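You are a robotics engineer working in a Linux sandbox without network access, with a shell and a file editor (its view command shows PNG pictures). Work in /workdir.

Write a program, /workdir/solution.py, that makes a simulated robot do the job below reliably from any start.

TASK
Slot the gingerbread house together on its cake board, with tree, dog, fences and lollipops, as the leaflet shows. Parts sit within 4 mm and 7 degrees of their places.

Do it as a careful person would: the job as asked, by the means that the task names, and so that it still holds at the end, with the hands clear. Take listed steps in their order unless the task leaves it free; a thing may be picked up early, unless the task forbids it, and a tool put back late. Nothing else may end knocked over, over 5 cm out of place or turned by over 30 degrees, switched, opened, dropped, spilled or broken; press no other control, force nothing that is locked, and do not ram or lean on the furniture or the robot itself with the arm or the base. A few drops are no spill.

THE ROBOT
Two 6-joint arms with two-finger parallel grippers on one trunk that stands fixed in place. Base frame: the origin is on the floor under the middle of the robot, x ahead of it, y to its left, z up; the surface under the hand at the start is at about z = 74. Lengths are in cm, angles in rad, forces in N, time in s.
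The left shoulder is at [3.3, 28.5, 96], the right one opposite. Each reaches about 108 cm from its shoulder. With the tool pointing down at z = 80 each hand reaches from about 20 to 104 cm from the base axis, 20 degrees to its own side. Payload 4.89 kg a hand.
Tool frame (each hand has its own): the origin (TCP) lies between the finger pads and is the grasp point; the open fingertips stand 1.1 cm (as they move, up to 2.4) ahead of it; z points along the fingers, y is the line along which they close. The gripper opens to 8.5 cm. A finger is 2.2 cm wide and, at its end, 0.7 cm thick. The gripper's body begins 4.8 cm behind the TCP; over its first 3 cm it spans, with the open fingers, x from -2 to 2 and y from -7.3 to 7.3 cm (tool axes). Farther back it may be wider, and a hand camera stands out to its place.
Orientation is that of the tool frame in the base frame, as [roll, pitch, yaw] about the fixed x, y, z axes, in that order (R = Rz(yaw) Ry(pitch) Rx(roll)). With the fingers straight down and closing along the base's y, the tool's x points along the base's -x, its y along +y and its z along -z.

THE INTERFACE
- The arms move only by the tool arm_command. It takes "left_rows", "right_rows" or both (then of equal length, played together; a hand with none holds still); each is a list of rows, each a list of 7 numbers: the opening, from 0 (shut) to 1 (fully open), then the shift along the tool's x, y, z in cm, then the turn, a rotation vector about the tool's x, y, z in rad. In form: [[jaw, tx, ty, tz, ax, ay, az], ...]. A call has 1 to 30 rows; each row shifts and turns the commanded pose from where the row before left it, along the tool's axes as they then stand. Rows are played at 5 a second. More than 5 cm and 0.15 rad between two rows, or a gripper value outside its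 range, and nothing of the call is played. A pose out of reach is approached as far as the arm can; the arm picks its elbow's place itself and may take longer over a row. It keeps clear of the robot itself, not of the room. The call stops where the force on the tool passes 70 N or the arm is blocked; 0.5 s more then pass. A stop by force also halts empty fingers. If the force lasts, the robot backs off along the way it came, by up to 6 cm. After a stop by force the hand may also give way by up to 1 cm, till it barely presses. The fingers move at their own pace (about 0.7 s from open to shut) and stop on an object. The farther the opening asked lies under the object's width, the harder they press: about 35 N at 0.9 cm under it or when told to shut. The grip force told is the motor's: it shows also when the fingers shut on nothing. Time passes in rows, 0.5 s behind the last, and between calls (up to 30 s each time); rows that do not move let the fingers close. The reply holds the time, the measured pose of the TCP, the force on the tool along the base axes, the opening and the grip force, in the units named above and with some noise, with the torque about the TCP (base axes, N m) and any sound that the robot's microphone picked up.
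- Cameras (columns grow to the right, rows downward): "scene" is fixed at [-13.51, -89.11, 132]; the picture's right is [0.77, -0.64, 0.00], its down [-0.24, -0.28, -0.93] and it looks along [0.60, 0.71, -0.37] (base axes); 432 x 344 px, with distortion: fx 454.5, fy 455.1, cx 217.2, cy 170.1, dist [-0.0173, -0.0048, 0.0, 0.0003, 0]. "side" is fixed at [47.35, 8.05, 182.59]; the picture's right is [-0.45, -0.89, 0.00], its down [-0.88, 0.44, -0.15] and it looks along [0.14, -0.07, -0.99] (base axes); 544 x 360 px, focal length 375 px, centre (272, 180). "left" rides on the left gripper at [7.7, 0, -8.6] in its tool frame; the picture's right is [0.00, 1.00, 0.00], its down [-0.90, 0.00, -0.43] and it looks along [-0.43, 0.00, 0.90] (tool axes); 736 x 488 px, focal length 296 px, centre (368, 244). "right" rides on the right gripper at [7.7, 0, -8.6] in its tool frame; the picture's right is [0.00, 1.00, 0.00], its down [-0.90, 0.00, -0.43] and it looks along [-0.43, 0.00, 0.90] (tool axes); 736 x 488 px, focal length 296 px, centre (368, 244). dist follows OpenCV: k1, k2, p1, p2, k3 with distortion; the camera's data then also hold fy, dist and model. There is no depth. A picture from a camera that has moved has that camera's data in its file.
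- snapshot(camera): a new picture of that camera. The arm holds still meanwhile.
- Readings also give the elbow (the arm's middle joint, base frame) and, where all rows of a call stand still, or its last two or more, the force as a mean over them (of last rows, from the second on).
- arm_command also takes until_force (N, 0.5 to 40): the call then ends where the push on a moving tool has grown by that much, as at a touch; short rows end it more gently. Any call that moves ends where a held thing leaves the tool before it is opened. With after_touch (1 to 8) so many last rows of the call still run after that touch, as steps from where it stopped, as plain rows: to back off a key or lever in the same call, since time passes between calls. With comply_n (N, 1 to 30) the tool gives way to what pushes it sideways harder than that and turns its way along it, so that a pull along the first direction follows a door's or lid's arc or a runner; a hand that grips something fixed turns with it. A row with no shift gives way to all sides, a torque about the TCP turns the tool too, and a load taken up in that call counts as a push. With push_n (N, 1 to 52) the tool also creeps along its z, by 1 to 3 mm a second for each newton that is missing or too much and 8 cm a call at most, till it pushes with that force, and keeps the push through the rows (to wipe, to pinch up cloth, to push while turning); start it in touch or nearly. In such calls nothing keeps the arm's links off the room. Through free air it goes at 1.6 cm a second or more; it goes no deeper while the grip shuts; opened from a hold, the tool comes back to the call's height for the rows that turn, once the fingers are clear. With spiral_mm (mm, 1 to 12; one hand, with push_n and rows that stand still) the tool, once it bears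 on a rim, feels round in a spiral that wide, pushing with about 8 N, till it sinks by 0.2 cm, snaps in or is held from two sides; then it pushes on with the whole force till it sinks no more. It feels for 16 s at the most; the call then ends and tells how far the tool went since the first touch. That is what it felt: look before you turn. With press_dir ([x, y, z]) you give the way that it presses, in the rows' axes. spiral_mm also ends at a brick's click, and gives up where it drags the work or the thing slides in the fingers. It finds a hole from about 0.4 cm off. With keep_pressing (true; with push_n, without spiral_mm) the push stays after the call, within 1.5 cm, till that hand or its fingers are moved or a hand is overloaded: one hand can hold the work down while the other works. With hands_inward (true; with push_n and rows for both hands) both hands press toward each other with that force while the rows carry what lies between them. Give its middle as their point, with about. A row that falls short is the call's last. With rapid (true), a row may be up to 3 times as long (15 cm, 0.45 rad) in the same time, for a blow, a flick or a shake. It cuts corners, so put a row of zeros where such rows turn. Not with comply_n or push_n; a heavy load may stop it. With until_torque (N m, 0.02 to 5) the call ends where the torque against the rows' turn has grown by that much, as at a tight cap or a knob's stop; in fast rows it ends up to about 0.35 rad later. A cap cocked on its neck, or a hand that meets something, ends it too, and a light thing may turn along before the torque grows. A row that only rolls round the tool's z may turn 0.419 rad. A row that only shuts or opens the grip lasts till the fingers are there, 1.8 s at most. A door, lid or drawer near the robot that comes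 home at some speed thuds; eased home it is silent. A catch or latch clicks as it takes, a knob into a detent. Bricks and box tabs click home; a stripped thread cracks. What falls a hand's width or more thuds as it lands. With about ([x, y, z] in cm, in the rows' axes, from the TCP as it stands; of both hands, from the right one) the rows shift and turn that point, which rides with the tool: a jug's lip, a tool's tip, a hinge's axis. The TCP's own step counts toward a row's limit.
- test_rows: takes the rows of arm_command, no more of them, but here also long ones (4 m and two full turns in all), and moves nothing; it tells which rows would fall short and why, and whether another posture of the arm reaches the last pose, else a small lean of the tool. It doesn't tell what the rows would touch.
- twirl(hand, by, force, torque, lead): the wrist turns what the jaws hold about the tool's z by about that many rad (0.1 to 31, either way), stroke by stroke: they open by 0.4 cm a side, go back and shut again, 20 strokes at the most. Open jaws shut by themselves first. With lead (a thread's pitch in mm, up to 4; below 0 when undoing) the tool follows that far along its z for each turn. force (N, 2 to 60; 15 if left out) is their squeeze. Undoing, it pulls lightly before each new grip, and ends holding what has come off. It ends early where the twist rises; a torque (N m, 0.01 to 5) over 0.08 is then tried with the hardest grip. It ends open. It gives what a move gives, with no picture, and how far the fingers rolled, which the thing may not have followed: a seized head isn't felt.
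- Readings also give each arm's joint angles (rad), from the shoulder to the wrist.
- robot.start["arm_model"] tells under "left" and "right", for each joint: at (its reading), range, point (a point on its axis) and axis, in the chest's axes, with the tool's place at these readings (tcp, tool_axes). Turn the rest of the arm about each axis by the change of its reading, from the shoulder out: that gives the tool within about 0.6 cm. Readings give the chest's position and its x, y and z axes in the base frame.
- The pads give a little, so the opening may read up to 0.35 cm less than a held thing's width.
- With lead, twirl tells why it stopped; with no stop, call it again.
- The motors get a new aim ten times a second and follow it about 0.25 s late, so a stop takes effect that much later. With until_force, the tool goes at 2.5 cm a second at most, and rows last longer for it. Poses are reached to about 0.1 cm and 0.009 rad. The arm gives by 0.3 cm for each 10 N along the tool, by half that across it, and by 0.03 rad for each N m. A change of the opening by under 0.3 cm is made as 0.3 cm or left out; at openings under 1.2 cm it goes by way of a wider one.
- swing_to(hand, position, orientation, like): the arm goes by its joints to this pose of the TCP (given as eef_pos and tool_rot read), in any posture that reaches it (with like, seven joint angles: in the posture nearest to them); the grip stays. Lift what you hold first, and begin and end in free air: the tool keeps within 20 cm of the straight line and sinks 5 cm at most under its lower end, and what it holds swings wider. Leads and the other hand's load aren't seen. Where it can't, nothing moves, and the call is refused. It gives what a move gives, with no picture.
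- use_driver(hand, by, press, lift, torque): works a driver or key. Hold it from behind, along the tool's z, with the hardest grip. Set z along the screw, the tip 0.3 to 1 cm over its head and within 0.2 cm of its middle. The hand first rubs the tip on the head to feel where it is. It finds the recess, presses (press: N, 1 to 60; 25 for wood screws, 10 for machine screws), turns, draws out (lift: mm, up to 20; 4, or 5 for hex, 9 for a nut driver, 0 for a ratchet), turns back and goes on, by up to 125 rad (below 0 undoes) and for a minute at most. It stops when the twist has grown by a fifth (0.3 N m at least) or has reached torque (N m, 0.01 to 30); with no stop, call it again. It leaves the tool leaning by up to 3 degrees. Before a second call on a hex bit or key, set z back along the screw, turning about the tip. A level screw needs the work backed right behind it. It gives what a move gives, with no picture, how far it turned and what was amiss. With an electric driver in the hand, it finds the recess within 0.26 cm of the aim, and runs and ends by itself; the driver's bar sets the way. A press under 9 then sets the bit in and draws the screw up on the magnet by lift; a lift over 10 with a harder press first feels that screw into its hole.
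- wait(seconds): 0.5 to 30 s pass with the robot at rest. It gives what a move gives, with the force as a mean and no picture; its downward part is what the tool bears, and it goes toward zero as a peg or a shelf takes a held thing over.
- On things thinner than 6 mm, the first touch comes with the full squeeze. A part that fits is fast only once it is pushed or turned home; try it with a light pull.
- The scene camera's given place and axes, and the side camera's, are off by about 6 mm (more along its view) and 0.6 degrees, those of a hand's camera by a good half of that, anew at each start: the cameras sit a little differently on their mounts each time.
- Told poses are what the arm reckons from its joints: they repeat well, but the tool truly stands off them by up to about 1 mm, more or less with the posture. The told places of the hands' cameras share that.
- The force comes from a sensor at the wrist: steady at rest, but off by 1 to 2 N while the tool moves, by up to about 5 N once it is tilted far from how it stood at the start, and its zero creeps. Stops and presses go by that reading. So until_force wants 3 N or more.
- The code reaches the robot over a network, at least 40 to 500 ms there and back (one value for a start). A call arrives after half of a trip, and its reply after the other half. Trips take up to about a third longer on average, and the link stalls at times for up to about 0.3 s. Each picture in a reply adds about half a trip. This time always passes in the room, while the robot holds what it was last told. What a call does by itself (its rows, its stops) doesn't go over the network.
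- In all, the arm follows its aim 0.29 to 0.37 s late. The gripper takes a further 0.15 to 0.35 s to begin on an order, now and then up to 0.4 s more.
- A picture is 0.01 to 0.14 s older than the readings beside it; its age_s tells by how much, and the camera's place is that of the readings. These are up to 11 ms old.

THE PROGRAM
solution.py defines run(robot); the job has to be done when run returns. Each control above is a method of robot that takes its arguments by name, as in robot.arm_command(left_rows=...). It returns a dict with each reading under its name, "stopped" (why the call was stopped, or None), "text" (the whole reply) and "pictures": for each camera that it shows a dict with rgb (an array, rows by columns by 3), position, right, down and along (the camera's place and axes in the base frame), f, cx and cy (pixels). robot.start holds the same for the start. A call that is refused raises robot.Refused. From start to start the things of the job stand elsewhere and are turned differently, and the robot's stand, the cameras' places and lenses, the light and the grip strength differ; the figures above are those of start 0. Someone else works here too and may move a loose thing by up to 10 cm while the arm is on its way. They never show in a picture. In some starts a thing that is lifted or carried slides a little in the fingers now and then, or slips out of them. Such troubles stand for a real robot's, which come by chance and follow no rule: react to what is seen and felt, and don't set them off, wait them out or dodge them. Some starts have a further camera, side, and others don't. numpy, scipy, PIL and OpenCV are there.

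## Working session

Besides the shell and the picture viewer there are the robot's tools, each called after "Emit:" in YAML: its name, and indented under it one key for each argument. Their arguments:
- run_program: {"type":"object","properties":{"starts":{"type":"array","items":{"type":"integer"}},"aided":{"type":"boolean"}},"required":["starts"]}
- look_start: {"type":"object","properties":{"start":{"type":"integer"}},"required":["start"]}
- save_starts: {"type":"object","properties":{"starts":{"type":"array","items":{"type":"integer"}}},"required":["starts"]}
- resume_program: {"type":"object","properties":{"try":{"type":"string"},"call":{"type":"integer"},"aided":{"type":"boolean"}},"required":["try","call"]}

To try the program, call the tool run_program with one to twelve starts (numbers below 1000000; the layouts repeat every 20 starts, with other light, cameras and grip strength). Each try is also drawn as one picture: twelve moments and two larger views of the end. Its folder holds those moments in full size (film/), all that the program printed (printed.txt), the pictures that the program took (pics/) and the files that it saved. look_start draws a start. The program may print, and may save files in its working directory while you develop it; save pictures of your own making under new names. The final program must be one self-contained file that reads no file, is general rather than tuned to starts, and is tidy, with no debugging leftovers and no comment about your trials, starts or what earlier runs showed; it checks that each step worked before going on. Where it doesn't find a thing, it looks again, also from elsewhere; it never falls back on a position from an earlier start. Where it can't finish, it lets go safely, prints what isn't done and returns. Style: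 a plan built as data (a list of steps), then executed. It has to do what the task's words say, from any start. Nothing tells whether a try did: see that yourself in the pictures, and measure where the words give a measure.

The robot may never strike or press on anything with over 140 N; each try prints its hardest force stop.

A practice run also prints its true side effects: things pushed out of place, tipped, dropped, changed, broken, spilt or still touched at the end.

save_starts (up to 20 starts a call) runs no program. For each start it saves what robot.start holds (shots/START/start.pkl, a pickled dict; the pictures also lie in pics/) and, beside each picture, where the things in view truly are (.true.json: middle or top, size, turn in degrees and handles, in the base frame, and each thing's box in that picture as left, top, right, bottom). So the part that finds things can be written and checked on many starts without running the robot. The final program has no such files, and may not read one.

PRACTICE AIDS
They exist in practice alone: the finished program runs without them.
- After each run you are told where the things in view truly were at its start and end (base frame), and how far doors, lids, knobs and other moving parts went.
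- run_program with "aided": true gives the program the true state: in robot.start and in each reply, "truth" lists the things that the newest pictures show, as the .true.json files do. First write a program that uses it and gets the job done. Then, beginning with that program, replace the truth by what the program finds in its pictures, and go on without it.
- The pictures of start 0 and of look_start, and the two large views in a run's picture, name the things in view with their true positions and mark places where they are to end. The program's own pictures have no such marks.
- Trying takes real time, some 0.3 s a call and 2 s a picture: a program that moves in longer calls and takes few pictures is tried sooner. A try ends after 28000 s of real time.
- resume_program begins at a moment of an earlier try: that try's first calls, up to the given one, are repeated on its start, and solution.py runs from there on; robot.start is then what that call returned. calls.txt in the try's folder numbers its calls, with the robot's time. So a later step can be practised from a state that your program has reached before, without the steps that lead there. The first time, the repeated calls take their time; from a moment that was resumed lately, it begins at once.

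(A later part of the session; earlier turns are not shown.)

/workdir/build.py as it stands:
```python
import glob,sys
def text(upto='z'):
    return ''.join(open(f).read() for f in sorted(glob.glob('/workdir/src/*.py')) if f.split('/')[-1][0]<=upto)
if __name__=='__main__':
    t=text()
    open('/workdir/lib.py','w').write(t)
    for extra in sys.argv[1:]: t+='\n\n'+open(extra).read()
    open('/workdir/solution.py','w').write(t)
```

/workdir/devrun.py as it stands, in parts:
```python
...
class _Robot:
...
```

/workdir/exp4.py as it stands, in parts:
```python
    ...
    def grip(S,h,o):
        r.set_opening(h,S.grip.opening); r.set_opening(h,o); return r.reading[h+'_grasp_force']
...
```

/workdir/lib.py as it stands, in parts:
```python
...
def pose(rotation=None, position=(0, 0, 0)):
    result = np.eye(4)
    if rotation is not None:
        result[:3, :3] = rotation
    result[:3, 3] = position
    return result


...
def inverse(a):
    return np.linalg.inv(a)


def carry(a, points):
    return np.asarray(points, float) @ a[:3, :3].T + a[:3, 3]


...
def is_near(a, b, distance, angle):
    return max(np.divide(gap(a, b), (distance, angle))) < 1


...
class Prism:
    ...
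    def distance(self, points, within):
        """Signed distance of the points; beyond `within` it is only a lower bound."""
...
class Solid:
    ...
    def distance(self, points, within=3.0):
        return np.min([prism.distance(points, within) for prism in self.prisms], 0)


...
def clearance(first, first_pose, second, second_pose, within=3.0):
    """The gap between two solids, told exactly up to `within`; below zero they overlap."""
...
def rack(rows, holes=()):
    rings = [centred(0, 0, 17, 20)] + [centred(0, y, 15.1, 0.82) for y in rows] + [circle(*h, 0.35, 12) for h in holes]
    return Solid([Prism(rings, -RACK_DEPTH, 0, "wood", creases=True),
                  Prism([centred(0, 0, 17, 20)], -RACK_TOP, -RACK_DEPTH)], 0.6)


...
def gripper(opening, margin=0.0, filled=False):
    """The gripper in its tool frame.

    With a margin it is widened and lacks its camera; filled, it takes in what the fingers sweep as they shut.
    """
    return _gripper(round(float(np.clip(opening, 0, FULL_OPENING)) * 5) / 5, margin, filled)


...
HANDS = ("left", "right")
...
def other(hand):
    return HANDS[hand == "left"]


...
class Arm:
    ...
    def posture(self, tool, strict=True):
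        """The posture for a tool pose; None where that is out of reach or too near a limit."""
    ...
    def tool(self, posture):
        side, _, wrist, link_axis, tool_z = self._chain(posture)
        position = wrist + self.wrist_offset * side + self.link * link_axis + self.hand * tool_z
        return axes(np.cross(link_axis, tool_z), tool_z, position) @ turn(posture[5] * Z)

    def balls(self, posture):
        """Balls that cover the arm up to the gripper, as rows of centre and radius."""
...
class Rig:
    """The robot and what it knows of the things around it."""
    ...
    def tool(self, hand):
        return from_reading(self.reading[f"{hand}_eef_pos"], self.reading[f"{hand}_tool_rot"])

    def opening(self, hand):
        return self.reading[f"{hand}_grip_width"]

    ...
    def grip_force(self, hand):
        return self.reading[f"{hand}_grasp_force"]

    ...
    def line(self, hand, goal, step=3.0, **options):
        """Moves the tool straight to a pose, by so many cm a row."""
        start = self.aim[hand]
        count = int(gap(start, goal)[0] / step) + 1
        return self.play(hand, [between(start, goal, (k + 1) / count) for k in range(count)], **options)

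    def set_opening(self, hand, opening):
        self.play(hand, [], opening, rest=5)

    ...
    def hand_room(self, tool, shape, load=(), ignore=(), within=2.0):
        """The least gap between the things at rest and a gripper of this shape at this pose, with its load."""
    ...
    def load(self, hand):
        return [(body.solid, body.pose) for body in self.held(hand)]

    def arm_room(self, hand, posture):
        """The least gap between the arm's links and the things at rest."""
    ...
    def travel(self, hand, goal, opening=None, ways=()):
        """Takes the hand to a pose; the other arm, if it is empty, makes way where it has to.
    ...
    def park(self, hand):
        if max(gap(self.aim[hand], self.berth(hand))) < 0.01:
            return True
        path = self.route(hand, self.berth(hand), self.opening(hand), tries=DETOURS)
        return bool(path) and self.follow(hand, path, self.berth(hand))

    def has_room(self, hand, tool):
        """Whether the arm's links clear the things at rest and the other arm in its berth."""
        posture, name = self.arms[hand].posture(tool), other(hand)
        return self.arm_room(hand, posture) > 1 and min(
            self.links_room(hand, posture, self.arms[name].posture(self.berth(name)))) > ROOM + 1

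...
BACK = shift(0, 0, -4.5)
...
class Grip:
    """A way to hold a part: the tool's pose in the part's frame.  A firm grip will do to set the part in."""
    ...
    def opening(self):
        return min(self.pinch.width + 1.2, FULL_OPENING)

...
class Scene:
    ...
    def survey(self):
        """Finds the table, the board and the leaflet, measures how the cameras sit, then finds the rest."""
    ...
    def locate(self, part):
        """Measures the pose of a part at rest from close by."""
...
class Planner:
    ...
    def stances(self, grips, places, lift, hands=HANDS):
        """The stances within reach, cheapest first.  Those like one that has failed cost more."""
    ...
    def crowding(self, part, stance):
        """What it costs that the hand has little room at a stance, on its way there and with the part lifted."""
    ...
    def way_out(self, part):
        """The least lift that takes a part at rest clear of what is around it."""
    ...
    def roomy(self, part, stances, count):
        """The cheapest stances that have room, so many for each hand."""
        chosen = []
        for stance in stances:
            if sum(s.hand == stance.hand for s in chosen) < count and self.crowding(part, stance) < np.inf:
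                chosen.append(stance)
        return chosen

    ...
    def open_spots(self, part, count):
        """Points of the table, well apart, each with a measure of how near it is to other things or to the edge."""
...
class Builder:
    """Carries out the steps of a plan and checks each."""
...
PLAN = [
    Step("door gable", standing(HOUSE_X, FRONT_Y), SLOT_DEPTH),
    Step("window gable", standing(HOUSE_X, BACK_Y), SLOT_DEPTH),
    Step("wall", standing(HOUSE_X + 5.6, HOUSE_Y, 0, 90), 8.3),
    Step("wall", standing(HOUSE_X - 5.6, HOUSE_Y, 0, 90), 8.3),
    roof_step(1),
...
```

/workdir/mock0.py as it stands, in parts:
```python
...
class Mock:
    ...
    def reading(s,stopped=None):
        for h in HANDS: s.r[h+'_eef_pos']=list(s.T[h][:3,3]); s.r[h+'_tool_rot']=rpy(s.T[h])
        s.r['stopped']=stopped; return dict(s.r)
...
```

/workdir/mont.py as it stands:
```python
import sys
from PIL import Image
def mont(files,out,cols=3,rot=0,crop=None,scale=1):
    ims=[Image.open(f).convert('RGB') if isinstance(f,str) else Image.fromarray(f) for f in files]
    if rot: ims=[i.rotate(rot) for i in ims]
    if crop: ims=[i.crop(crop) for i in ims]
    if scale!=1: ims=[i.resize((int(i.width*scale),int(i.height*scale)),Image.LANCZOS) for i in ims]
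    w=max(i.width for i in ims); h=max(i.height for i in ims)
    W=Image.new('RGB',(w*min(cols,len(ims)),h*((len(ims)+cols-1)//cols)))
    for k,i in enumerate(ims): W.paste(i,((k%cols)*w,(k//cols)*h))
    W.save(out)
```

View /workdir/runs/020_start10/film.png

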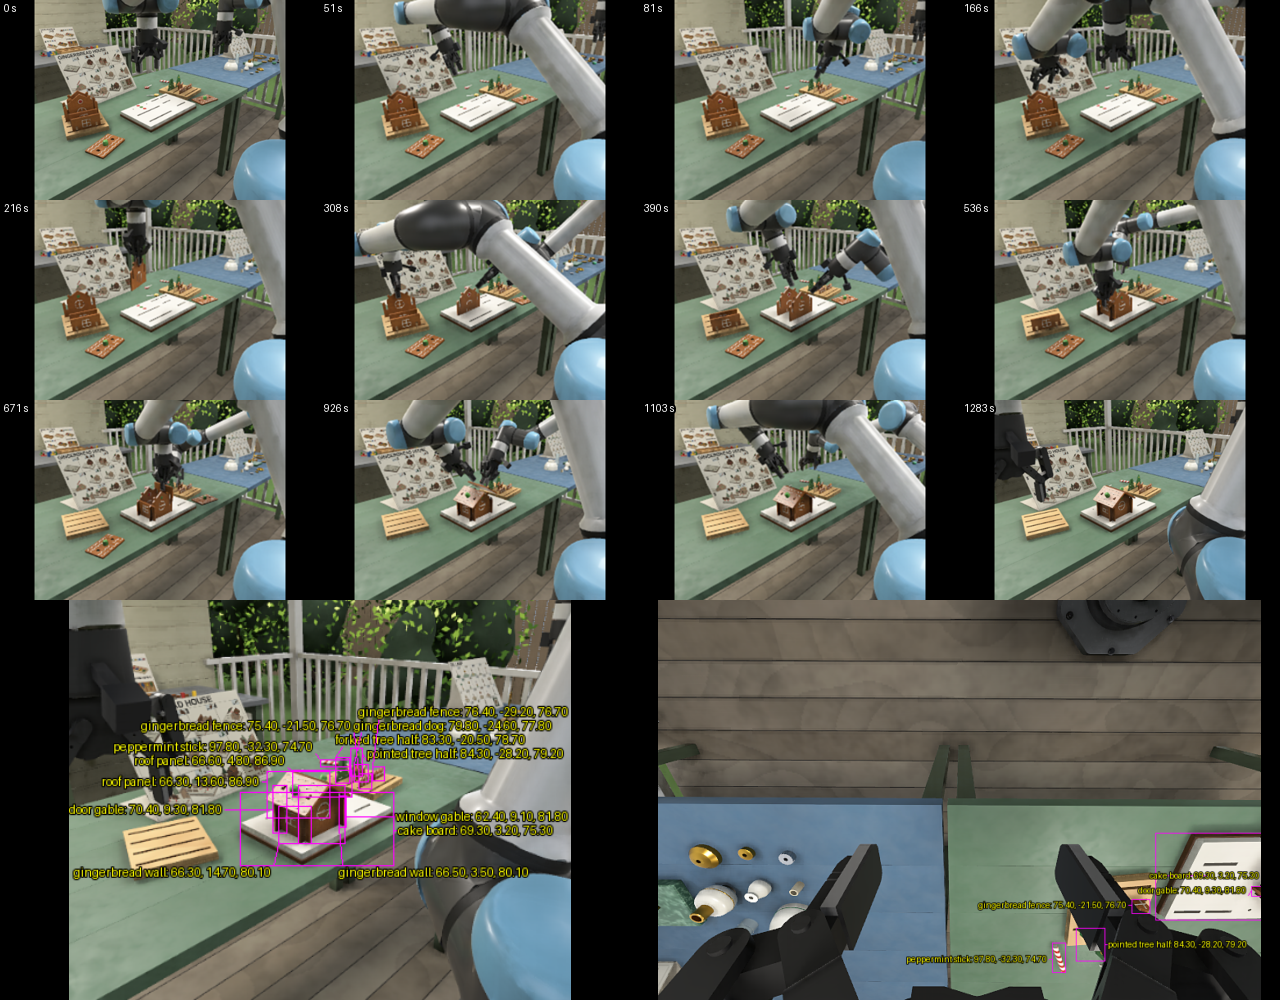

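```bash
cd /workdir && cat mock1.py | head -70
```

```text
import sys,time,lib
from mock0 import *
from dv import truth_bodies
def setup(n):
    robot=Mock(n); T=robot.start['truth']
    def survey(s):
        B=truth_bodies(T); s.board.pose=B['cake board'].pose; s.racks[0].pose=B['garden rack'].pose; s.racks[1].pose=B['house rack'].pose
        s.leaflet.pose=pickle.load(open('leaflets.pkl','rb'))[n%20]
        s.table=cv2.convexHull(np.float32([(40,-62),(40,62),(125,62),(125,-62)]))
        roofs=[B['roof panel'].pose,B["roof panel'"].pose]
        s.rig.bodies=[s.board,s.leaflet]+s.racks
        for p in s.parts:
            if p.rack: p.pose=p.rack.pose@p.slot
            elif 'roof' in p.name: p.pose=roofs.pop()
            s.rig.bodies+=[p]*(p.pose is not None)
        for p in s.parts:
            if p.pose is None:
                t=[t for t in T if t['name']==p.name][0]; best=[]
                for yaw in (0,180,90,270):
                    for sg in (1,-1):
                        if 'stick' in p.name:
                            if yaw%180: continue
                            P=shift(t['centre'])@turn((t['yaw']+yaw)*DEG*Z)@turn(sg*t['tilt']*DEG*X)
                        else:
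                            if yaw%180: continue
                            P=shift(t['centre'])@turn((t['yaw']+yaw)*DEG*Z)@turn(sg*t['tilt']*DEG*X)@shift(0,0,-3.7)
                        best.append((min(min(clearance(p.solid,P,b.solid,b.pose,.0) for b in s.rig.bodies),carry(P,p.solid.skin)[:,2].min()-74),len(best),P))
                p.pose=max(best)[2]; s.rig.bodies.append(p)
    Scene.survey=survey
    Scene.choose=lambda *a,**k:True
    Scene.has_moved=lambda *a,**k:False
    Scene.adjust=lambda *a,**k:Match(100,100)
    Scene.gauge=lambda *a,**k:None
    Builder.holds=lambda *a:True
    Builder.pinch=lambda s,h,p,o:s.rig.set_opening(h,p.width) or True
    return robot
def desc(s): return f"{s.hand[0]}{'' if s.place is None else '/%d'%np.degrees(np.arccos(-s.tool[2,2].clip(-1,1)))}:{s.cost:.1f}+{s.crowding or 0:.1f}"
Scene.line_up=lambda *a,**k:None
old=Planner.course
def stances(s,part,step):
    r=old(s,part,step); c=r[1]
    if c and sys._getframe(1).f_code.co_name=='pick_up' and (r[0] is not step or len(c)>2 or c[0].hand!=c[1].hand or sum(x.cost+(x.crowding or 0) for x in c)>3.5): print(f' {part.name[:6]}[',' '.join(map(desc,c)),']',end='',sep='')
    return r
Planner.course=stances
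if __name__=='__main__':
    for n in map(int,sys.argv[1:]):
        t=time.time(); robot=setup(n); lib.ATTEMPTS=6; print('START',n,end=''); run(robot); print(f'calls {robot.calls} pics {robot.pics} sim {robot.r["time"]:.0f} cpu {time.time()-t:.0f}',flush=True)
```

```bash
cd /workdir && python3 build.py devrun.py >/dev/null; cat > st.py <<'EOF'
from dv import *
from mock0 import Mock
import lib
def state(run,k=-1):
    """a Builder on a mock robot with the bodies as believed at view k of a run"""
    d=glob.glob(f'/workdir/runs/{run}')[0]; L=pickle.load(open(d+'/log.pkl','rb')); l=L[k]
    robot=Mock(int(d.split('start')[1])); b=Builder(robot,PLAN); sc=b.scene
    allb=[sc.board,sc.leaflet]+sc.racks+sc.parts
    sc.table=cv2.convexHull(np.float32([(40,-62),(40,62),(125,62),(125,-62)]))
    for i,n,p,hd,known in l['bodies']:
        x=allb[i]; x.pose=p; x.name=n; x.hand=hd
        if known: b.rig.bodies.append(x)
    for p in sc.parts:
        if p.pose is None: continue
        if p.hand: p.grip=Grip(inverse(p.pose),p.kind.grips[0].pinch,0,True); p.packed=False; continue
        if p.rack and not is_near(p.pose,p.rack.pose@p.slot,1,4): p.packed=False
        for st in PLAN:
            if st.part==p.name and np.linalg.norm((sc.board.pose@st.seat-p.pose)[:3,3])<.7: p.step=st
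    return b
def desc(s): return f"{s.hand[0]}{'' if s.place is None else '/%d'%np.degrees(np.arccos(-s.tool[2,2].clip(-1,1)))}:{s.cost:.1f}+{s.crowding or 0:.1f}"
EOF
cat > t24.py <<'EOF'
from st import *
b=state('020_start10'); p=b.scene.parts[-1]; P=b.planner; st=PLAN[6]
print(p.pose, b.scene.board.pose)
starts=P.stances(p.kind.grips,[p.pose],P.way_out(p)); print(len(starts),[desc(s) for s in starts][:10])
print([desc(s) for s in P.roomy(p,starts,20)])
print([desc(s) for s in starts])
print(P.open_spots(p,8))
EOF
python3 t24.py
```

```text
[[  0.353   0.932  -0.087  97.768]
 [ -0.905   0.363   0.222 -32.243]
 [  0.238   0.      0.971  74.699]
 [  0.      0.      0.      1.   ]] [[-0.024 -1.     0.    69.283]
 [ 1.    -0.024  0.     3.261]
 [-0.     0.     1.    76.602]
 [ 0.     0.     0.     1.   ]]
84 ['r/20:0.6+0.0', 'r/21:0.6+0.0', 'r/13:0.6+0.0', 'r/13:0.7+0.0', 'r/43:1.0+0.0', 'r/13:1.1+0.0', 'r/20:1.1+0.0', 'r/20:1.1+0.0', 'r/21:1.1+0.0', 'r/21:1.1+0.0']
[]
['r/20:0.6+inf', 'r/21:0.6+inf', 'r/13:0.6+inf', 'r/13:0.7+inf', 'r/43:1.0+inf', 'r/13:1.1+inf', 'r/20:1.1+inf', 'r/20:1.1+inf', 'r/21:1.1+inf', 'r/21:1.1+inf', 'r/20:1.1+inf', 'r/13:1.3+inf', 'r/45:1.3+inf', 'r/13:1.4+inf', 'r/43:1.4+inf', 'r/20:1.5+inf', 'r/20:1.5+inf', 'r/21:1.6+inf', 'r/21:1.6+inf', 'r/21:1.6+inf', 'r/20:1.6+inf', 'r/20:1.6+inf', 'r/13:1.7+inf', 'r/43:1.7+inf', 'r/45:1.8+inf', 'r/45:1.8+inf', 'r/45:1.8+inf', 'r/43:1.9+inf', 'r/32:2.0+inf', 'r/33:2.0+inf', 'r/21:2.1+inf', 'r/20:2.1+inf', 'r/21:2.1+inf', 'r/20:2.1+inf', 'r/43:2.2+inf', 'r/43:2.2+inf', 'r/45:2.3+inf', 'r/45:2.3+inf', 'r/45:2.3+inf', 'r/45:2.3+inf', 'r/32:2.5+inf', 'r/32:2.5+inf', 'r/32:2.5+inf', 'r/33:2.5+inf', 'r/33:2.5+inf', 'r/33:2.6+inf', 'r/43:2.6+inf', 'r/51:2.6+inf', 'r/45:2.7+inf', 'r/45:2.7+inf', 'r/51:2.9+inf', 'r/43:2.9+inf',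 'r/32:2.9+inf', 'r/32:2.9+inf', 'r/33:2.9+inf', 'r/33:2.9+inf', 'r/32:2.9+inf', 'r/32:3.0+inf', 'r/48:3.1+inf', 'r/33:3.1+inf', 'r/33:3.1+inf', 'r/51:3.1+inf', 'r/51:3.1+inf', 'r/53:3.1+inf', 'r/48:3.3+inf', 'r/51:3.4+inf', 'r/32:3.4+inf', 'r/51:3.4+inf', 'r/32:3.4+inf', 'r/33:3.5+inf', 'r/33:3.6+inf', 'r/51:3.6+inf', 'r/51:3.6+inf', 'r/53:3.6+inf', 'r/53:3.6+inf', 'r/53:3.7+inf', 'r/51:3.8+inf', 'r/51:3.8+inf', 'r/53:4.1+inf', 'r/53:4.2+inf', 'r/53:4.2+inf', 'r/53:4.4+inf', 'r/53:4.6+inf', 'r/53:5.0+inf']
[(array([ 51., -24.,  74.]), np.float64(0.0)), (array([51., 30., 74.]), np.float64(0.0)), (array([ 57., -30.,  74.]), np.float64(0.0)), (array([51.,  0., 74.]), np.float64(0.8892538990777574)), (array([60., 33., 74.]), np.float64(0.0)), (array([ 51., -36.,  74.]), np.float64(0.0)), (array([51., -9., 74.]), np.float64(0.8468929086175856)), (array([51., 39., 74.]), np.float64(0.0))]
```

```bash
cd /workdir && cat >> t24.py <<'EOF'
print('---')
rig=b.rig
for s in starts[:6]+starts[40:44]:
    post=rig.arms['right'].posture(s.tool)
    print(desc(s),post,'hand',rig.hand_room(s.tool,gripper(s.grip.opening),(),[p],.6),'arm',rig.arm_room('right',post),rig.has_room('right',s.tool), clearance(gripper(s.grip.opening), s.grip.tool, p.solid, np.eye(4), 0.3))
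    B=rig.arms['right'].balls(post)[6:]
    for x in rig.bodies:
        d=x.solid.distance(carry(inverse(x.pose),B[:,:3]),9)-B[:,3]
        if d.min()<2: print('    ',x.name,d.min(),d.argmin(),B[d.argmin()])
EOF
python3 t24.py | sed -n '/---/,$p'
```

```text
---
r/20:0.6+inf [-0.003  1.155  0.862  1.237  1.69  -0.426] hand -0.057068516026618 arm 10.686416211039816 True 0.3
r/21:0.6+inf [-0.142  1.237  0.636  1.471  1.2   -0.458] hand -0.1218523372393463 arm 12.309051067972746 True 0.3
r/13:0.6+inf [ 0.017  1.237  0.607  1.486  1.796 -0.365] hand -0.13903421596489807 arm 12.805142492149457 True 0.3
r/13:0.7+inf [ 0.024  1.33   0.415  1.487  1.796 -0.357] hand -0.13868244488580217 arm 12.805494263228539 True 0.3
r/43:1.0+inf [ 0.153  1.361  0.556  1.365  2.312 -0.299] hand -0.9533946521956267 arm 2.6240924743427287 True 0.3
r/13:1.1+inf [ 0.009  1.174  0.74   1.484  1.795 -0.372] hand -0.13935080993607585 arm 11.002277904220266 True 0.3
r/32:2.5+inf [-0.04   1.096  1.122  0.999  1.56   2.669] hand -0.06162917414447122 arm 3.482993082557149 True 0.3
r/32:2.5+inf [-0.03   1.139  1.028  0.999  1.565 -0.464] hand -0.061277403065389535 arm 4.34156772838098 True 0.3
r/32:2.5+inf [-0.05   1.056  1.21   1.     1.554 -0.482] hand -0.06198094522355291 arm 3.0627619631637817 True 0.3
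r/33:2.5+inf [-0.162  1.179  0.889  1.216  1.09  -0.369] hand -0.1260084334016085 arm 10.873361387944584 True 0.3
```

```bash
cd /workdir && awk '/carry_out red/{f=1} f{print}' runs/020_start15/trace.txt | grep -v "^ *[-0-9]" | grep -v "fit " | cut -c1-200 | head -150
```

```text
[942] carry_out red lollipop t=2504 cpu=162
[942]  locate red lollipop
[948]   -> [ 59.73 -16.87  74.5 ] vs truth [-0.07  0.03 -0.  ] tilt 90
[948]  chain  l/45:w3.0:1.6+1.9 l/45:w3.0:1.5+0.0 cpu 0.4
[951]  has_moved red lollipop
[951]   -> True
[951]  recover
[951]  locate red lollipop
[955]   -> [ 59.78 -17.    74.55] vs truth [-0.02 -0.1   0.05] tilt 90
[955]  chain  r/36:w3.0:2.3+1.6 r/57:w3.0:4.2+0.0 cpu 3.7
[959]  has_moved red lollipop
[959]   -> False
[959]  grasp red lollipop right
[977]   pinch False tries 8 err before [-0.09 0.06 -0.07][-0.  0.5 -0.4] moved [-0.01 -0.  -0.01][-0. -0. 0.] dF [ 0.2 -0.4 -0.6]
[979]   TROUBLE the right hand didn't get hold of the red lollipop
[979]  recover
[979]  locate red lollipop
[983]   -> [ 59.75 -16.91  74.5 ] vs truth [ 0.05 -0.01 -0.  ] tilt 90
[983]  chain  l/44:w3.0:1.7+1.9 l/45:w3.0:1.9+0.0 cpu 3.1
[988]  has_moved red lollipop
[988]   -> False
[988]  grasp red lollipop left
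[1006]   pinch False tries 8 err before [ 0.19 0.26 -0.26][0.2 0.2 0.5] moved [ 0. 0. -0.][0. 0. 0.] dF [-0.3  0.2  0.5]
[1008]   TROUBLE the left hand didn't get hold of the red lollipop
[1008]  recover
[1008]  locate red lollipop
[1013]   -> [ 59.67 -16.83  74.5 ] vs truth [ 0.07 -0.13 -0.  ] tilt 90
[1013]  chain  r/44:w3.0:2.2+1.9 r/48:w3.0:2.1+0.0 cpu 3.3
[1018]  has_moved red lollipop
[1018]   -> True
[1018]  recover
[1018]  locate red lollipop
[1023]   -> [ 59.59 -16.68  74.5 ] vs truth [-0.01  0.02 -0.  ] tilt 90
[1023]  chain  l/44:w3.0:2.2+1.9 l/48:w3.0:2.2+0.0 cpu 3.7
[1027]  has_moved red lollipop
[1027]   -> False
[1027]  grasp red lollipop left
[1045]   pinch False tries 8 err before [-0.21 0.04 -0.29][-0.5 -0.4 0.2] moved [ 0.01 0.01 -0. ][-0. 0. 0.] dF [-0.1  0.  -0.1]
[1047]   TROUBLE the left hand didn't get hold of the red lollipop
[1047]  recover
[1047]  locate red lollipop
[1051]   -> [ 59.69 -16.79  74.5 ] vs truth [ 0.09 -0.09 -0.  ] tilt 90
[1051]  chain  l/44:w3.0:3.2+1.9 l/45:w3.0:1.5+0.0 cpu 3.7
[1054]  has_moved red lollipop
[1054]   -> True
[1054]  recover
[1054]  locate red lollipop
[1058]   -> [ 59.63 -16.83  74.52] vs truth [ 0.03 -0.13  0.02] tilt 90
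[1058]  chain  r/35:w3.0:3.8+1.8 r/57:w3.0:4.2+0.0 cpu 3.5
[1062]  has_moved red lollipop
[1062]   -> False
[1062]  grasp red lollipop right
[1081]   pinch False tries 8 err before [-0.05 0.1  0.03][-0.  0.2 -0.3] moved [0.01 0.  0. ][ 0. 0. -0.] dF [0.4 0.  0.1]
[1083]   TROUBLE the right hand didn't get hold of the red lollipop
[1083]  recover
[1083]  locate red lollipop
[1087]   -> [ 59.62 -16.75  74.5 ] vs truth [ 0.02 -0.05 -0.  ] tilt 90
[1087]  chain  l/44:w3.0:2.2+1.9 l/48:w3.0:2.7+0.0 cpu 3.8
[1092]  has_moved red lollipop
[1092]   -> False
[1092]  grasp red lollipop left
[1110]   pinch False tries 8 err before [ 0.09 -0.15 -0.26][0.5 0.4 0.3] moved [-0.01 -0.  -0.01][ 0. 0. -0.] dF [ 0.3 -0.4 -0.4]
[1112]   TROUBLE the left hand didn't get hold of the red lollipop
[1112]  recover
[1112]  locate red lollipop
[1116]   -> [ 59.75 -16.91  74.5 ] vs truth [ 0.05 -0.11 -0.  ] tilt 90
[1116]  chain  r/44:w3.0:2.2+1.9 r/48:w3.0:2.7+0.0 cpu 3.7
[1120]  has_moved red lollipop
[1120]   -> False
[1120]  grasp red lollipop right
[1125]   pinch True tries 2 err before [-0.05 0.05 0.03][-0.  0.4 -0.2] moved [-0. 0. 0.][0. 0. 0.] dF [0.  0.3 0.3]
[1125]   -> width 2.96 grip 1.3 [ 0.4 -3.3  1. ]
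[1127]  chain  r:w3.0:0.0+0.0 r/48:w3.0:2.7+0.0 cpu 0.2
[1127]  set_in red lollipop
[1140]   gauge red lollipop
[1140]    -> vs truth [ 0.08 -0.22 -0.13] tilt 1
[1149]   has_moved cake board
[1149]    -> False
[1149]   line_up
[1149]    -> vs truth [ 0.14  0.01 -0.05] tilt 3
[1149]   lower red lollipop
[1163]   gauge red lollipop
[1163]    -> vs truth [ 0.    0.05 -0.01] tilt 4
[1165]   -> True
[1171]  is_seated red lollipop
[1171]   -> False vs truth [-0.21 -0.01 -0.03] tilt 4
[1174]  is_seated red lollipop
[1174]   -> False vs truth [-0.21 -0.01 -0.03] tilt 4
[1176]  is_seated red lollipop
[1176]   -> False vs truth [-0.2  -0.   -0.04] tilt 4
[1176]  recover
[1176]  locate red lollipop
[1181]   -> [58.83  1.62 78.93] vs truth [-0.17  0.02  0.03] tilt 4
[1181]  chain  r/6:w3.0:0.0+0.9 r/0:w3.0:0.0+0.0 cpu 0.3
[1184]  has_moved red lollipop
[1184]   -> False
[1184]  grasp red lollipop right
[1195]   pinch True tries 5 err before [0.09 0.1 0.25][ 0.5 -0. -0.2] moved [ 0. 0. -0.][ 0. 0. -0.] dF [ 0.2 -0.1  0.2]
[1195]   -> width 2.96 grip 1.1 [ 0.1 -0.7 -1. ]
[1196]  chain  r:w3.0:0.0+0.0 r/0:w3.0:0.0+0.0 cpu 0.2
[1196]  set_in red lollipop
[1209]   gauge red lollipop
[1209]    -> vs truth [ 0.11 -0.01 -0.22] tilt 3
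[1217]   has_moved cake board
[1217]    -> False
[1217]   line_up
[1217]    -> vs truth [ 0.09  0.04 -0.15] tilt 1
[1217]   lower red lollipop
[1230]   gauge red lollipop
[1230]    -> vs truth [ 0.96 -0.03 -0.09] tilt 5
[1231]   TROUBLE the red lollipop hasn't gone home
[1231]  recover
[1233]  chain  r:w3.0:0.0+0.0 r/31:w3.0:1.0+0.0 cpu 0.2
[1233]  set_in red lollipop
[1238]   SHORT left [ 0.09 -0.4  0.58][-0.6 0.2 0.1] [-3.5  0.3 -4.6] 46 (8.5,) {'rest': 4} 4, 0.3] right_mean force: [-1.63, 2.4, 0.34] right_wrist_torque: [-0.25, -0.22, -0.23] right_grip_width: 2.9
[1243]   gauge red lollipop
[1243]    -> vs truth [ 0.01  0.   -0.26] tilt 34
[1243]   -> False
[1243]  chain  r:w3.0:0.0+0.0 r/3:w3.0:1.6+0.0 cpu 0.2
[1243]  set_in red lollipop
[1253]   gauge red lollipop
[1253]    -> vs truth [ 0.1   0.01 -0.19] tilt 1
[1262]   has_moved cake board
[1262]    -> False
[1262]   line_up
[1262]    -> vs truth [ 0.1   0.   -0.21] tilt 1
[1262]   lower red lollipop
[1280]   gauge red lollipop
[1280]    TROUBLE the red lollipop can't be made out in the fingers
[1281]   TROUBLE the red lollipop can't be made out in the fingers
[1281]  recover
[1283]  chain  r:w3.0:0.0+0.0 r/3:w3.0:3.1+0.0 cpu 0.2
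[1283]  set_in red lollipop
[1293]   gauge red lollipop
[1293]    -> vs truth [ 0.14 -0.06 -0.26] tilt 2
[1302]   has_moved cake board
[1302]    -> False
[1302]   line_up
[1302]    -> vs truth [ 0.1   0.03 -0.27] tilt 0
[1302]   lower red lollipop
[1314]   -> True
[1320]  is_seated red lollipop
[1320]   -> False vs truth [-2.91  0.38  0.47] tilt 61
[1323]  is_seated red lollipop
[1323]   -> False vs truth [-2.9   0.4   0.48] tilt 61
[1325]  is_seated red lollipop
[1325]   -> False vs truth [-2.9   0.4   0.48] tilt 61
[1325]  recover
[1325]  TROUBLE the red lollipop can't be set in
[1328] end cpu 238.883499753
```

```bash
cd /workdir && sed -n '960,968p' runs/020_start15/calls.txt | cut -c1-300; grep -n -- "-> width" runs/020_start15/trace.txt | cut -c1-100 | tr '\n' ';' ; echo; for s in 2 4 8 10 12 13 19; do echo $s; grep -- "-> width" runs/020_start$s/trace.txt | awk '{printf "%s/%s ", $4,$6}'; echo; grep "pinch" runs/020_start$s/trace.txt | awk '{printf "%s ", $5}'; echo; done; grep "pinch" runs/020_start15/trace.txt | awk '{printf "%s ", $5}'
```

```text
960 2578.3 s arm_command
961 2580.9 s arm_command
962 2583.2 s arm_command
963 2585.5 s arm_command
964 2587.8 s arm_command
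965 2590.2 s arm_command
966 2592.5 s arm_command
967 2594.8 s arm_command
968 2597.2 s arm_command
137:[69]   -> width 0.66 grip 2.6 [0.2 0.7 0.5];190:[141]   -> width 0.66 grip 2.7 [0.4 0.4 0.6];234:[197]   -> width 0.66 grip 2.9 [0.1 0.2 0.4];303:[268]   -> width 0.62 grip 14.2 [1.  0.  0.6];376:[354]   -> width 0.66 grip 2.9 [-0.5  2.3  0.3];443:[424]   -> width 2.03 grip 4.0 [0.4 0.6 0.4];485:[477]   -> width 1.99 grip 4.2 [-0.2  0.7  0.4];526:[521]   -> width 1.36 grip 3.5 [-0.7  1.1  0.5];597:[632]   -> width 0.66 grip 2.2 [ 0.  -0.7  0.4];642:[692]   -> width 0.66 grip 2.1 [-0.4  0.9 -0.4];721:[784]   -> width 0.62 grip 15.3 [-1.4  1.4  0. ];778:[845]   -> width 0.62 grip 16.0 [-1.1 -0.1 -0.2];822:[906]   -> width 0.66 grip 2.7 [-0.3  0.2 -0.7];994:[1125]   -> width 2.96 grip 1.3 [ 0.4 -3.3  1. ];1068:[1195]   -> width 2.96 grip 1.1 [ 0.1 -0.7 -1. ];
2
0.67/4.1 0.67/3.9 0.67/3.8 0.67/4.0 0.67/3.9 1.99/5.3 1.99/6.8 0.67/5.1 2.04/5.0 1.36/3.6 0.67/4.2 0.71/4.9 0.67/3.6 0.67/3.8 0.67/4.6 2.96/1.8 2.96/1.9 2.96/1.7 2.96/1.7 
2 1 2 2 2 1 1 1 1 1 2 1 3 2 2 1 1 1 1 
4
0.68/4.4 0.68/4.1 0.68/5.1 0.68/4.6 2.0/6.6 2.0/6.0 0.68/4.8 2.0/7.1 1.32/4.2 0.68/3.6 0.68/4.0 0.68/3.9 0.72/4.1 0.68/4.6 0.68/5.5 0.68/3.3 2.92/2.1 2.96/2.1 2.96/1.5 2.96/1.4 
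3 2 1 3 1 1 3 1 2 2 2 2 3 2 2 5 2 2 1 1 
8
0.67/3.7 0.67/3.6 0.67/3.8 0.67/3.4 2.0/5.1 2.0/4.6 1.36/3.4 0.67/3.6 0.67/3.8 0.67/3.4 0.67/4.6 0.67/4.0 2.96/2.0 2.96/1.6 2.96/1.3 
2 3 2 3 1 1 2 3 2 3 2 2 1 3 1 
10
0.67/5.2 0.67/5.1 0.67/3.9 0.67/4.0 1.98/6.1 1.89/3.7 
2 1 2 2 1 6 
12
0.68/4.5 0.68/3.7 0.68/5.7 0.68/4.0 0.68/4.9 1.92/5.3 1.96/7.7 1.36/4.3 0.55/28.9 0.53/31.0 0.68/4.9 0.68/4.7 0.68/4.5 2.95/2.2 2.95/2.2 2.95/2.8 
2 1 1 3 3 1 1 1 1 1 3 1 3 3 3 1 
13
0.68/3.4 0.68/3.4 0.68/3.8 0.68/3.4 2.0/5.8 2.0/4.0 2.0/4.0 1.37/4.0 0.68/3.1 0.68/3.0 0.68/3.4 0.68/3.5 0.65/19.5 2.95/1.6 2.95/2.0 
4 5 4 4 1 1 1 1 4 4 3 3 1 1 8 3 
19
0.68/4.2 0.68/4.9 0.68/4.1 0.68/3.4 2.0/4.9 2.0/5.8 1.32/5.6 1.35/3.2 0.68/4.5 0.68/4.2 0.68/4.3 0.68/3.7 0.68/4.7 2.95/1.7 2.95/1.4 2.95/2.4 2.95/2.2 2.95/1.5 
3 3 2 2 1 1 3 1 3 2 2 2 1 1 1 2 2 1 
6 7 7 1 6 1 2 1 8 8 8 8 1 1 7 8 8 8 8 8 2 5 
```

```bash
cd /workdir && for r in runs/019_* runs/020_* runs/018_*; do grep -B12 -E -- "-> width 0\.[0-9]+ grip (1[0-9]|[2-4][0-9])\." $r/trace.txt | grep -E "chain|grasp|pinch|width" | cut -c1-170 | sed "s|^|${r#runs/} |"; done; ls runs/020_start12; tail -5 runs/020_start12/printed.txt
```

```text
019_start1 [491]  grasp pointed tree half right
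019_start1 [493]   -> width 0.59 grip 22.6 [-0.1 -0.5 -0.1]
019_start3 [426]  grasp forked tree half right
019_start3 [428]   -> width 0.59 grip 22.6 [ 0.4 -0.1  0.4]
019_start3 [535]  grasp dog right
019_start3 [537]   -> width 0.65 grip 22.0 [-0.1 -0.6  0.9]
020_start12 [499]  chain  r/0:w0.7:0.2+0.0 r/0:w0.7:0.0+0.0 cpu 0.1
020_start12 [502]  grasp forked tree half right
020_start12 [505]   pinch True tries 1 err before [-0.37 -0.23 0.2 ][-0. -0.2 -0.1] moved [-0.  0.04 -0.02][-0.  0.5 -0.1] dF [ 0.6 -0.2 -0.1]
020_start12 [505]   -> width 0.55 grip 28.9 [0.8 0.7 1.2]
020_start12 [588]  chain  r/0:w0.7:0.1+0.0 r/0:w0.7:0.1+1.8 cpu 1.0
020_start12 [590]  grasp pointed tree half right
020_start12 [593]   pinch True tries 1 err before [-0.3 -0.35 0.29][ 0. -0.1 0.2] moved [-0.02 -0.04 -0.02][-0.2 -0. -0. ] dF [ 0.5  0.1 -0.5]
020_start12 [593]   -> width 0.53 grip 31.0 [1.2 0.9 1.3]
020_start13 [757]  chain  l/0:w0.7:0.1+0.8 l/0:w0.7:0.0+0.4 cpu 0.6
020_start13 [761]  grasp fence left
020_start13 [764]   pinch True tries 1 err before [0.12 0.23 0.22][ 0.  0. -0.6] moved [-0.01 -0.03 0. ][0.1 0. 0. ] dF [-0.5 -0.2 -0.1]
020_start13 [764]   -> width 0.65 grip 19.5 [-0.4  0.  -0.5]
020_start15 [262]  chain  l/1:w0.7:0.1+0.0 l/0:w0.7:0.0+0.0 cpu 0.2
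020_start15 [265]  grasp wall left
020_start15 [268]   pinch True tries 1 err before [0.18 0.09 0.4 ][0.2 0.3 0.3] moved [-0.  -0.04 -0.01][ 0.2 0. -0.1] dF [ 1.4 -0.6  0.2]
020_start15 [268]   -> width 0.62 grip 14.2 [1.  0.  0.6]
020_start15 [777]  chain  r/0:w0.7:0.2+0.0 r/0:w0.7:0.1+0.0 cpu 0.1
020_start15 [781]  grasp dog right
020_start15 [784]   pinch True tries 1 err before [-0.05 -0.14 -0.24][ 0.  0.2 -0.3] moved [-0.  0.03 0.01][-0.1 -0. -0. ] dF [-1.   0.3  0.1]
020_start15 [784]   -> width 0.62 grip 15.3 [-1.4  1.4  0. ]
020_start15 [837]  chain  r/0:w0.7:0.1+0.9 r/0:w0.7:0.1+0.4 cpu 0.4
020_start15 [842]  grasp fence right
020_start15 [845]   pinch True tries 1 err before [ 0.01 0.11 -0.19][ 0.1 -0.3 -0.3] moved [ 0.  -0.03 -0. ][-0. -0.  0.1] dF [-0.8 -0.4 -0.1]
020_start15 [845]   -> width 0.62 grip 16.0 [-1.1 -0.1 -0.2]
018_start0 [602]  grasp dog right
018_start0 [604]   -> width 0.65 grip 24.7 [ 1.4 -0.6  0.4]
calls.txt
film
film.png
log.pkl
pics
printed.txt
solution.py
trace.txt
pointed tree half: the right hand didn't get there: it fell short
red lollipop: the right hand met something on its way to the red lollipop
red lollipop: no grip takes the red lollipop to its seat
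red lollipop: no grip takes the red lollipop to its seat
The gingerbread house is finished.
```

```bash
cd /workdir && grep -rIl -i "dent\b\|dented\|broken" runs --include=*.txt | head; ls runs; sed -n 1,60p exp4.py | cut -c1-200; cat src/a_geometry.py | sed -n 1,110p
```

```text
002_start1
003_start0
004_start0
005_start0
006_start0
007_start0
008_start0
009_start0
012_start1
012_start10
012_start12
012_start13
012_start16
012_start19
012_start2
012_start7
013_start0
014_start0
015_start2
015_start4
016_start4
016_start5
017_start5
017_start8
018_start0
018_start5
019_start1
019_start12
019_start2
019_start3
019_start4
019_start5
020_start10
020_start12
020_start13
020_start15
020_start19
020_start2
020_start4
020_start8
def run(robot):
    try: main(_Robot(robot))
    finally: _pk.dump(_LOG,open('log.pkl','wb'))
def main(robot):
    b=Builder(robot,PLAN); r=b.rig; sc=b.scene; sc.survey()
    def go(p,width):
        S=[s for s in b.planner.stances(p.kind.grips,[p.pose],3*Z) if abs(s.grip.width-width)<.01 and b.planner.crowding(p,s)<9][0]; h=S.hand
        r.park(other(h)); r.travel(h,shift(0,0,9)@S.tool@BACK,S.grip.opening); r.line(h,S.tool@BACK,1); r.line(h,S.tool,.5,rest=2,until_force=5); return S,h
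    def out(S,h):
        r.set_opening(h,S.grip.opening); r.line(h,r.aim[h]@BACK,1); r.line(h,shift(0,0,9)@r.aim[h],2)
    def grip(S,h,o):
        r.set_opening(h,S.grip.opening); r.set_opening(h,o); return r.reading[h+'_grasp_force']
    def push(S,h,o_):
        g=r.reading[h+'_grasp_force']; f0=r.force(h); r.line(h,shift(0,0,2)@S.tool,.5,rest=5); r.view(h); o_.append(f'|| g{g} W{(r.force(h)-f0)[2]:.1f}')
        r.line(h,S.tool,.3,rest=5)
        for d in (.15,.3,.45,.6):
            r.line(h,shift(0,0,-d)@S.tool,.1,rest=5); o_.append(f"{S.tool[2,3]-r.tool(h)[2,3]:.2f}:{(r.force(h)-f0)[2]:.1f}")
        o_.append(f"g{r.reading[h+'_grasp_force']}"); r.set_opening(h,S.grip.opening); r.line(h,S.tool,.3)
    for k,p in enumerate(sc.parts):
        try:
            if k>=9: sc.locate(p)
            width=.7 if k<9 else [2,2,1.4,3,3][k-9]; S,h=go(p,width)
        except (IndexError,Trouble) as e: print(p.name,'skip',e); continue
        o_=[]
        for o,n in ((.62,8),(.6,8)) if k<9 else ((width-.05,3),(width-.1,3),(width-.15,3)):
            o_.append(f'|{o:.2f}:')
            for _ in range(n):
                f=grip(S,h,o); o_.append(f'{f:.0f}'+(f"({r.opening(h)})" if f>20 or k>=9 else ''))
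                if f>20: break
            if o==.62 and k in(0,2,4) and f>1.5: push(S,h,o_)
            if f>20: break
        print(p.name[:6],h[0],*o_); out(S,h)
    for h in HANDS: r.park(h)
"""Slots a gingerbread house together on its cake board with two arms.

Every thing on the table has a solid model.  The models are fitted to the edges
in the hand cameras' pictures, and the same models are used to choose grips and
paths that keep clear.  The job is the list PLAN at the end of the file.
Lengths are in cm, angles in rad; poses are 4 x 4 matrices.
"""
import contextlib
import functools
import itertools
from dataclasses import dataclass, field, replace

import cv2
import numpy as np
from scipy.linalg import block_diag
from scipy.spatial.transform import Rotation

# ------------------------------------------------------------------ poses

DEG = np.pi / 180
X, Y, Z = np.eye(3)


def pose(rotation=None, position=(0, 0, 0)):
    result = np.eye(4)
    if rotation is not None:
        result[:3, :3] = rotation
    result[:3, 3] = position
    return result


def shift(*offset):
    return pose(None, offset[0] if len(offset) == 1 else offset)


def turn(vector):
    return pose(cv2.Rodrigues(np.asarray(vector, float))[0])


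def inverse(a):
    return np.linalg.inv(a)


def carry(a, points):
    return np.asarray(points, float) @ a[:3, :3].T + a[:3, 3]


def rotation_vector(a):
    m = a[:3, :3]
    sine = np.array([m[2, 1] - m[1, 2], m[0, 2] - m[2, 0], m[1, 0] - m[0, 1]]) / 2
    cosine = (np.trace(m) - 1) / 2
    if cosine < -0.999:
        return cv2.Rodrigues(np.ascontiguousarray(m))[0].ravel()
    size = np.linalg.norm(sine)
    return sine if size < 1e-9 else sine / size * np.arctan2(size, cosine)


def from_step(step):
    """The pose for a shift and a rotation vector, given as six numbers."""
    return shift(step[:3]) @ turn(step[3:])


def to_step(a):
    return np.r_[a[:3, 3], rotation_vector(a)]


def gap(a, b):
    """The distance and the angle between two poses."""
    step = to_step(inverse(a) @ b)
    return np.linalg.norm(step[:3]), np.linalg.norm(step[3:])


def is_near(a, b, distance, angle):
    return max(np.divide(gap(a, b), (distance, angle))) < 1


def between(a, b, share):
    return a @ from_step(share * to_step(inverse(a) @ b))


def about(point, vector):
    """A turn about an axis through the given point."""
    return shift(point) @ turn(vector) @ shift(-np.asarray(point, float))


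def unit(vector):
    return vector / np.maximum(np.linalg.norm(vector, axis=-1, keepdims=True), 1e-12)


def axes(y, z, position=(0, 0, 0)):
    """The pose with this z axis and its y axis as near to y as can be."""
    z = unit(np.asarray(z, float))
    x = unit(np.cross(y, z))
    return pose(np.column_stack([x, np.cross(z, x), z]), position)


def turns(vectors):
    """The poses for many rotation vectors."""
    result = np.tile(np.eye(4), (len(vectors), 1, 1))
    result[:, :3, :3] = Rotation.from_rotvec(vectors).as_matrix()
    return result


def doubt(sizes, frame=np.eye(4)):
    """The weights for a pose that may be off by so much along and about the axes of a frame fixed to it."""
    back = frame[:3, :3].T
    scaled = np.block([[back, back @ np.cross(frame[:3, 3], np.eye(3))], [0 * back, back]]) / np.c_[list(sizes)]
    return scaled.T @ scaled
```

```bash
cd /workdir && cat > exp5.py <<'EOF'
_E=[]
_oldfollow=Rig.follow
def _follow(s,hand,*a,**k):
    r=_oldfollow(s,hand,*a,**k); return r
_pl=Rig.play
def _play2(s,hand,poses,opening=None,rest=0,**k):
    want=poses[-1] if poses else s.aim[hand]
    r=_pl(s,hand,poses,opening,rest,**k)
    _E.append((hand,want.copy(),s.tool(hand),rest,r,s.reading['stopped'],list(k),len(poses))); return r
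Rig.play=_play2
def run(robot):
    try: main(_Robot(robot))
    finally: _pk.dump(_E,open('err.pkl','wb'))
def main(robot):
    b=Builder(robot,PLAN); r=b.rig; sc=b.scene; sc.survey()
    def go(p):
        S=[s for s in b.planner.stances(p.kind.grips,[p.pose],3*Z) if s.grip.firm and b.planner.crowding(p,s)<9][0]; h=S.hand
        r.park(other(h)); r.travel(h,S.tool@BACK,S.opening)
        r.aim[h][:3,3]=r.tool(h)[:3,3]
        r.line(h,S.tool,.5,rest=4,until_force=5); return S,h
    def out(S,h):
        r.set_opening(h,S.opening); r.line(h,r.aim[h]@BACK,1)
    for k,p in enumerate(sc.parts):
        try:
            if k>=9: sc.locate(p)
            S,h=go(p)
        except (IndexError,Trouble) as e: print(p.name,'skip',e); continue
        o=[.6,.58,.56,.54,.52,.5,.45,.3,0,1.78,1.7,2.86,2.8,1.15][k]; res=[]
        for n in range(3):
            r.set_opening(h,o); res.append(f"{r.opening(h)}/{r.grip_force(h)}"); r.set_opening(h,S.opening); res.append(f"({r.grip_force(h)})")
        print(k,p.name[:6],h[0],o,*res); out(S,h)
    for h in HANDS: r.park(h)
EOF
cat build.py; python3 build.py devrun.py exp5.py
```

```text
import glob,sys
def text(upto='z'):
    return ''.join(open(f).read() for f in sorted(glob.glob('/workdir/src/*.py')) if f.split('/')[-1][0]<=upto)
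if __name__=='__main__':
    t=text()
    open('/workdir/lib.py','w').write(t)
    for extra in sys.argv[1:]: t+='\n\n'+open(extra).read()
    open('/workdir/solution.py','w').write(t)
```

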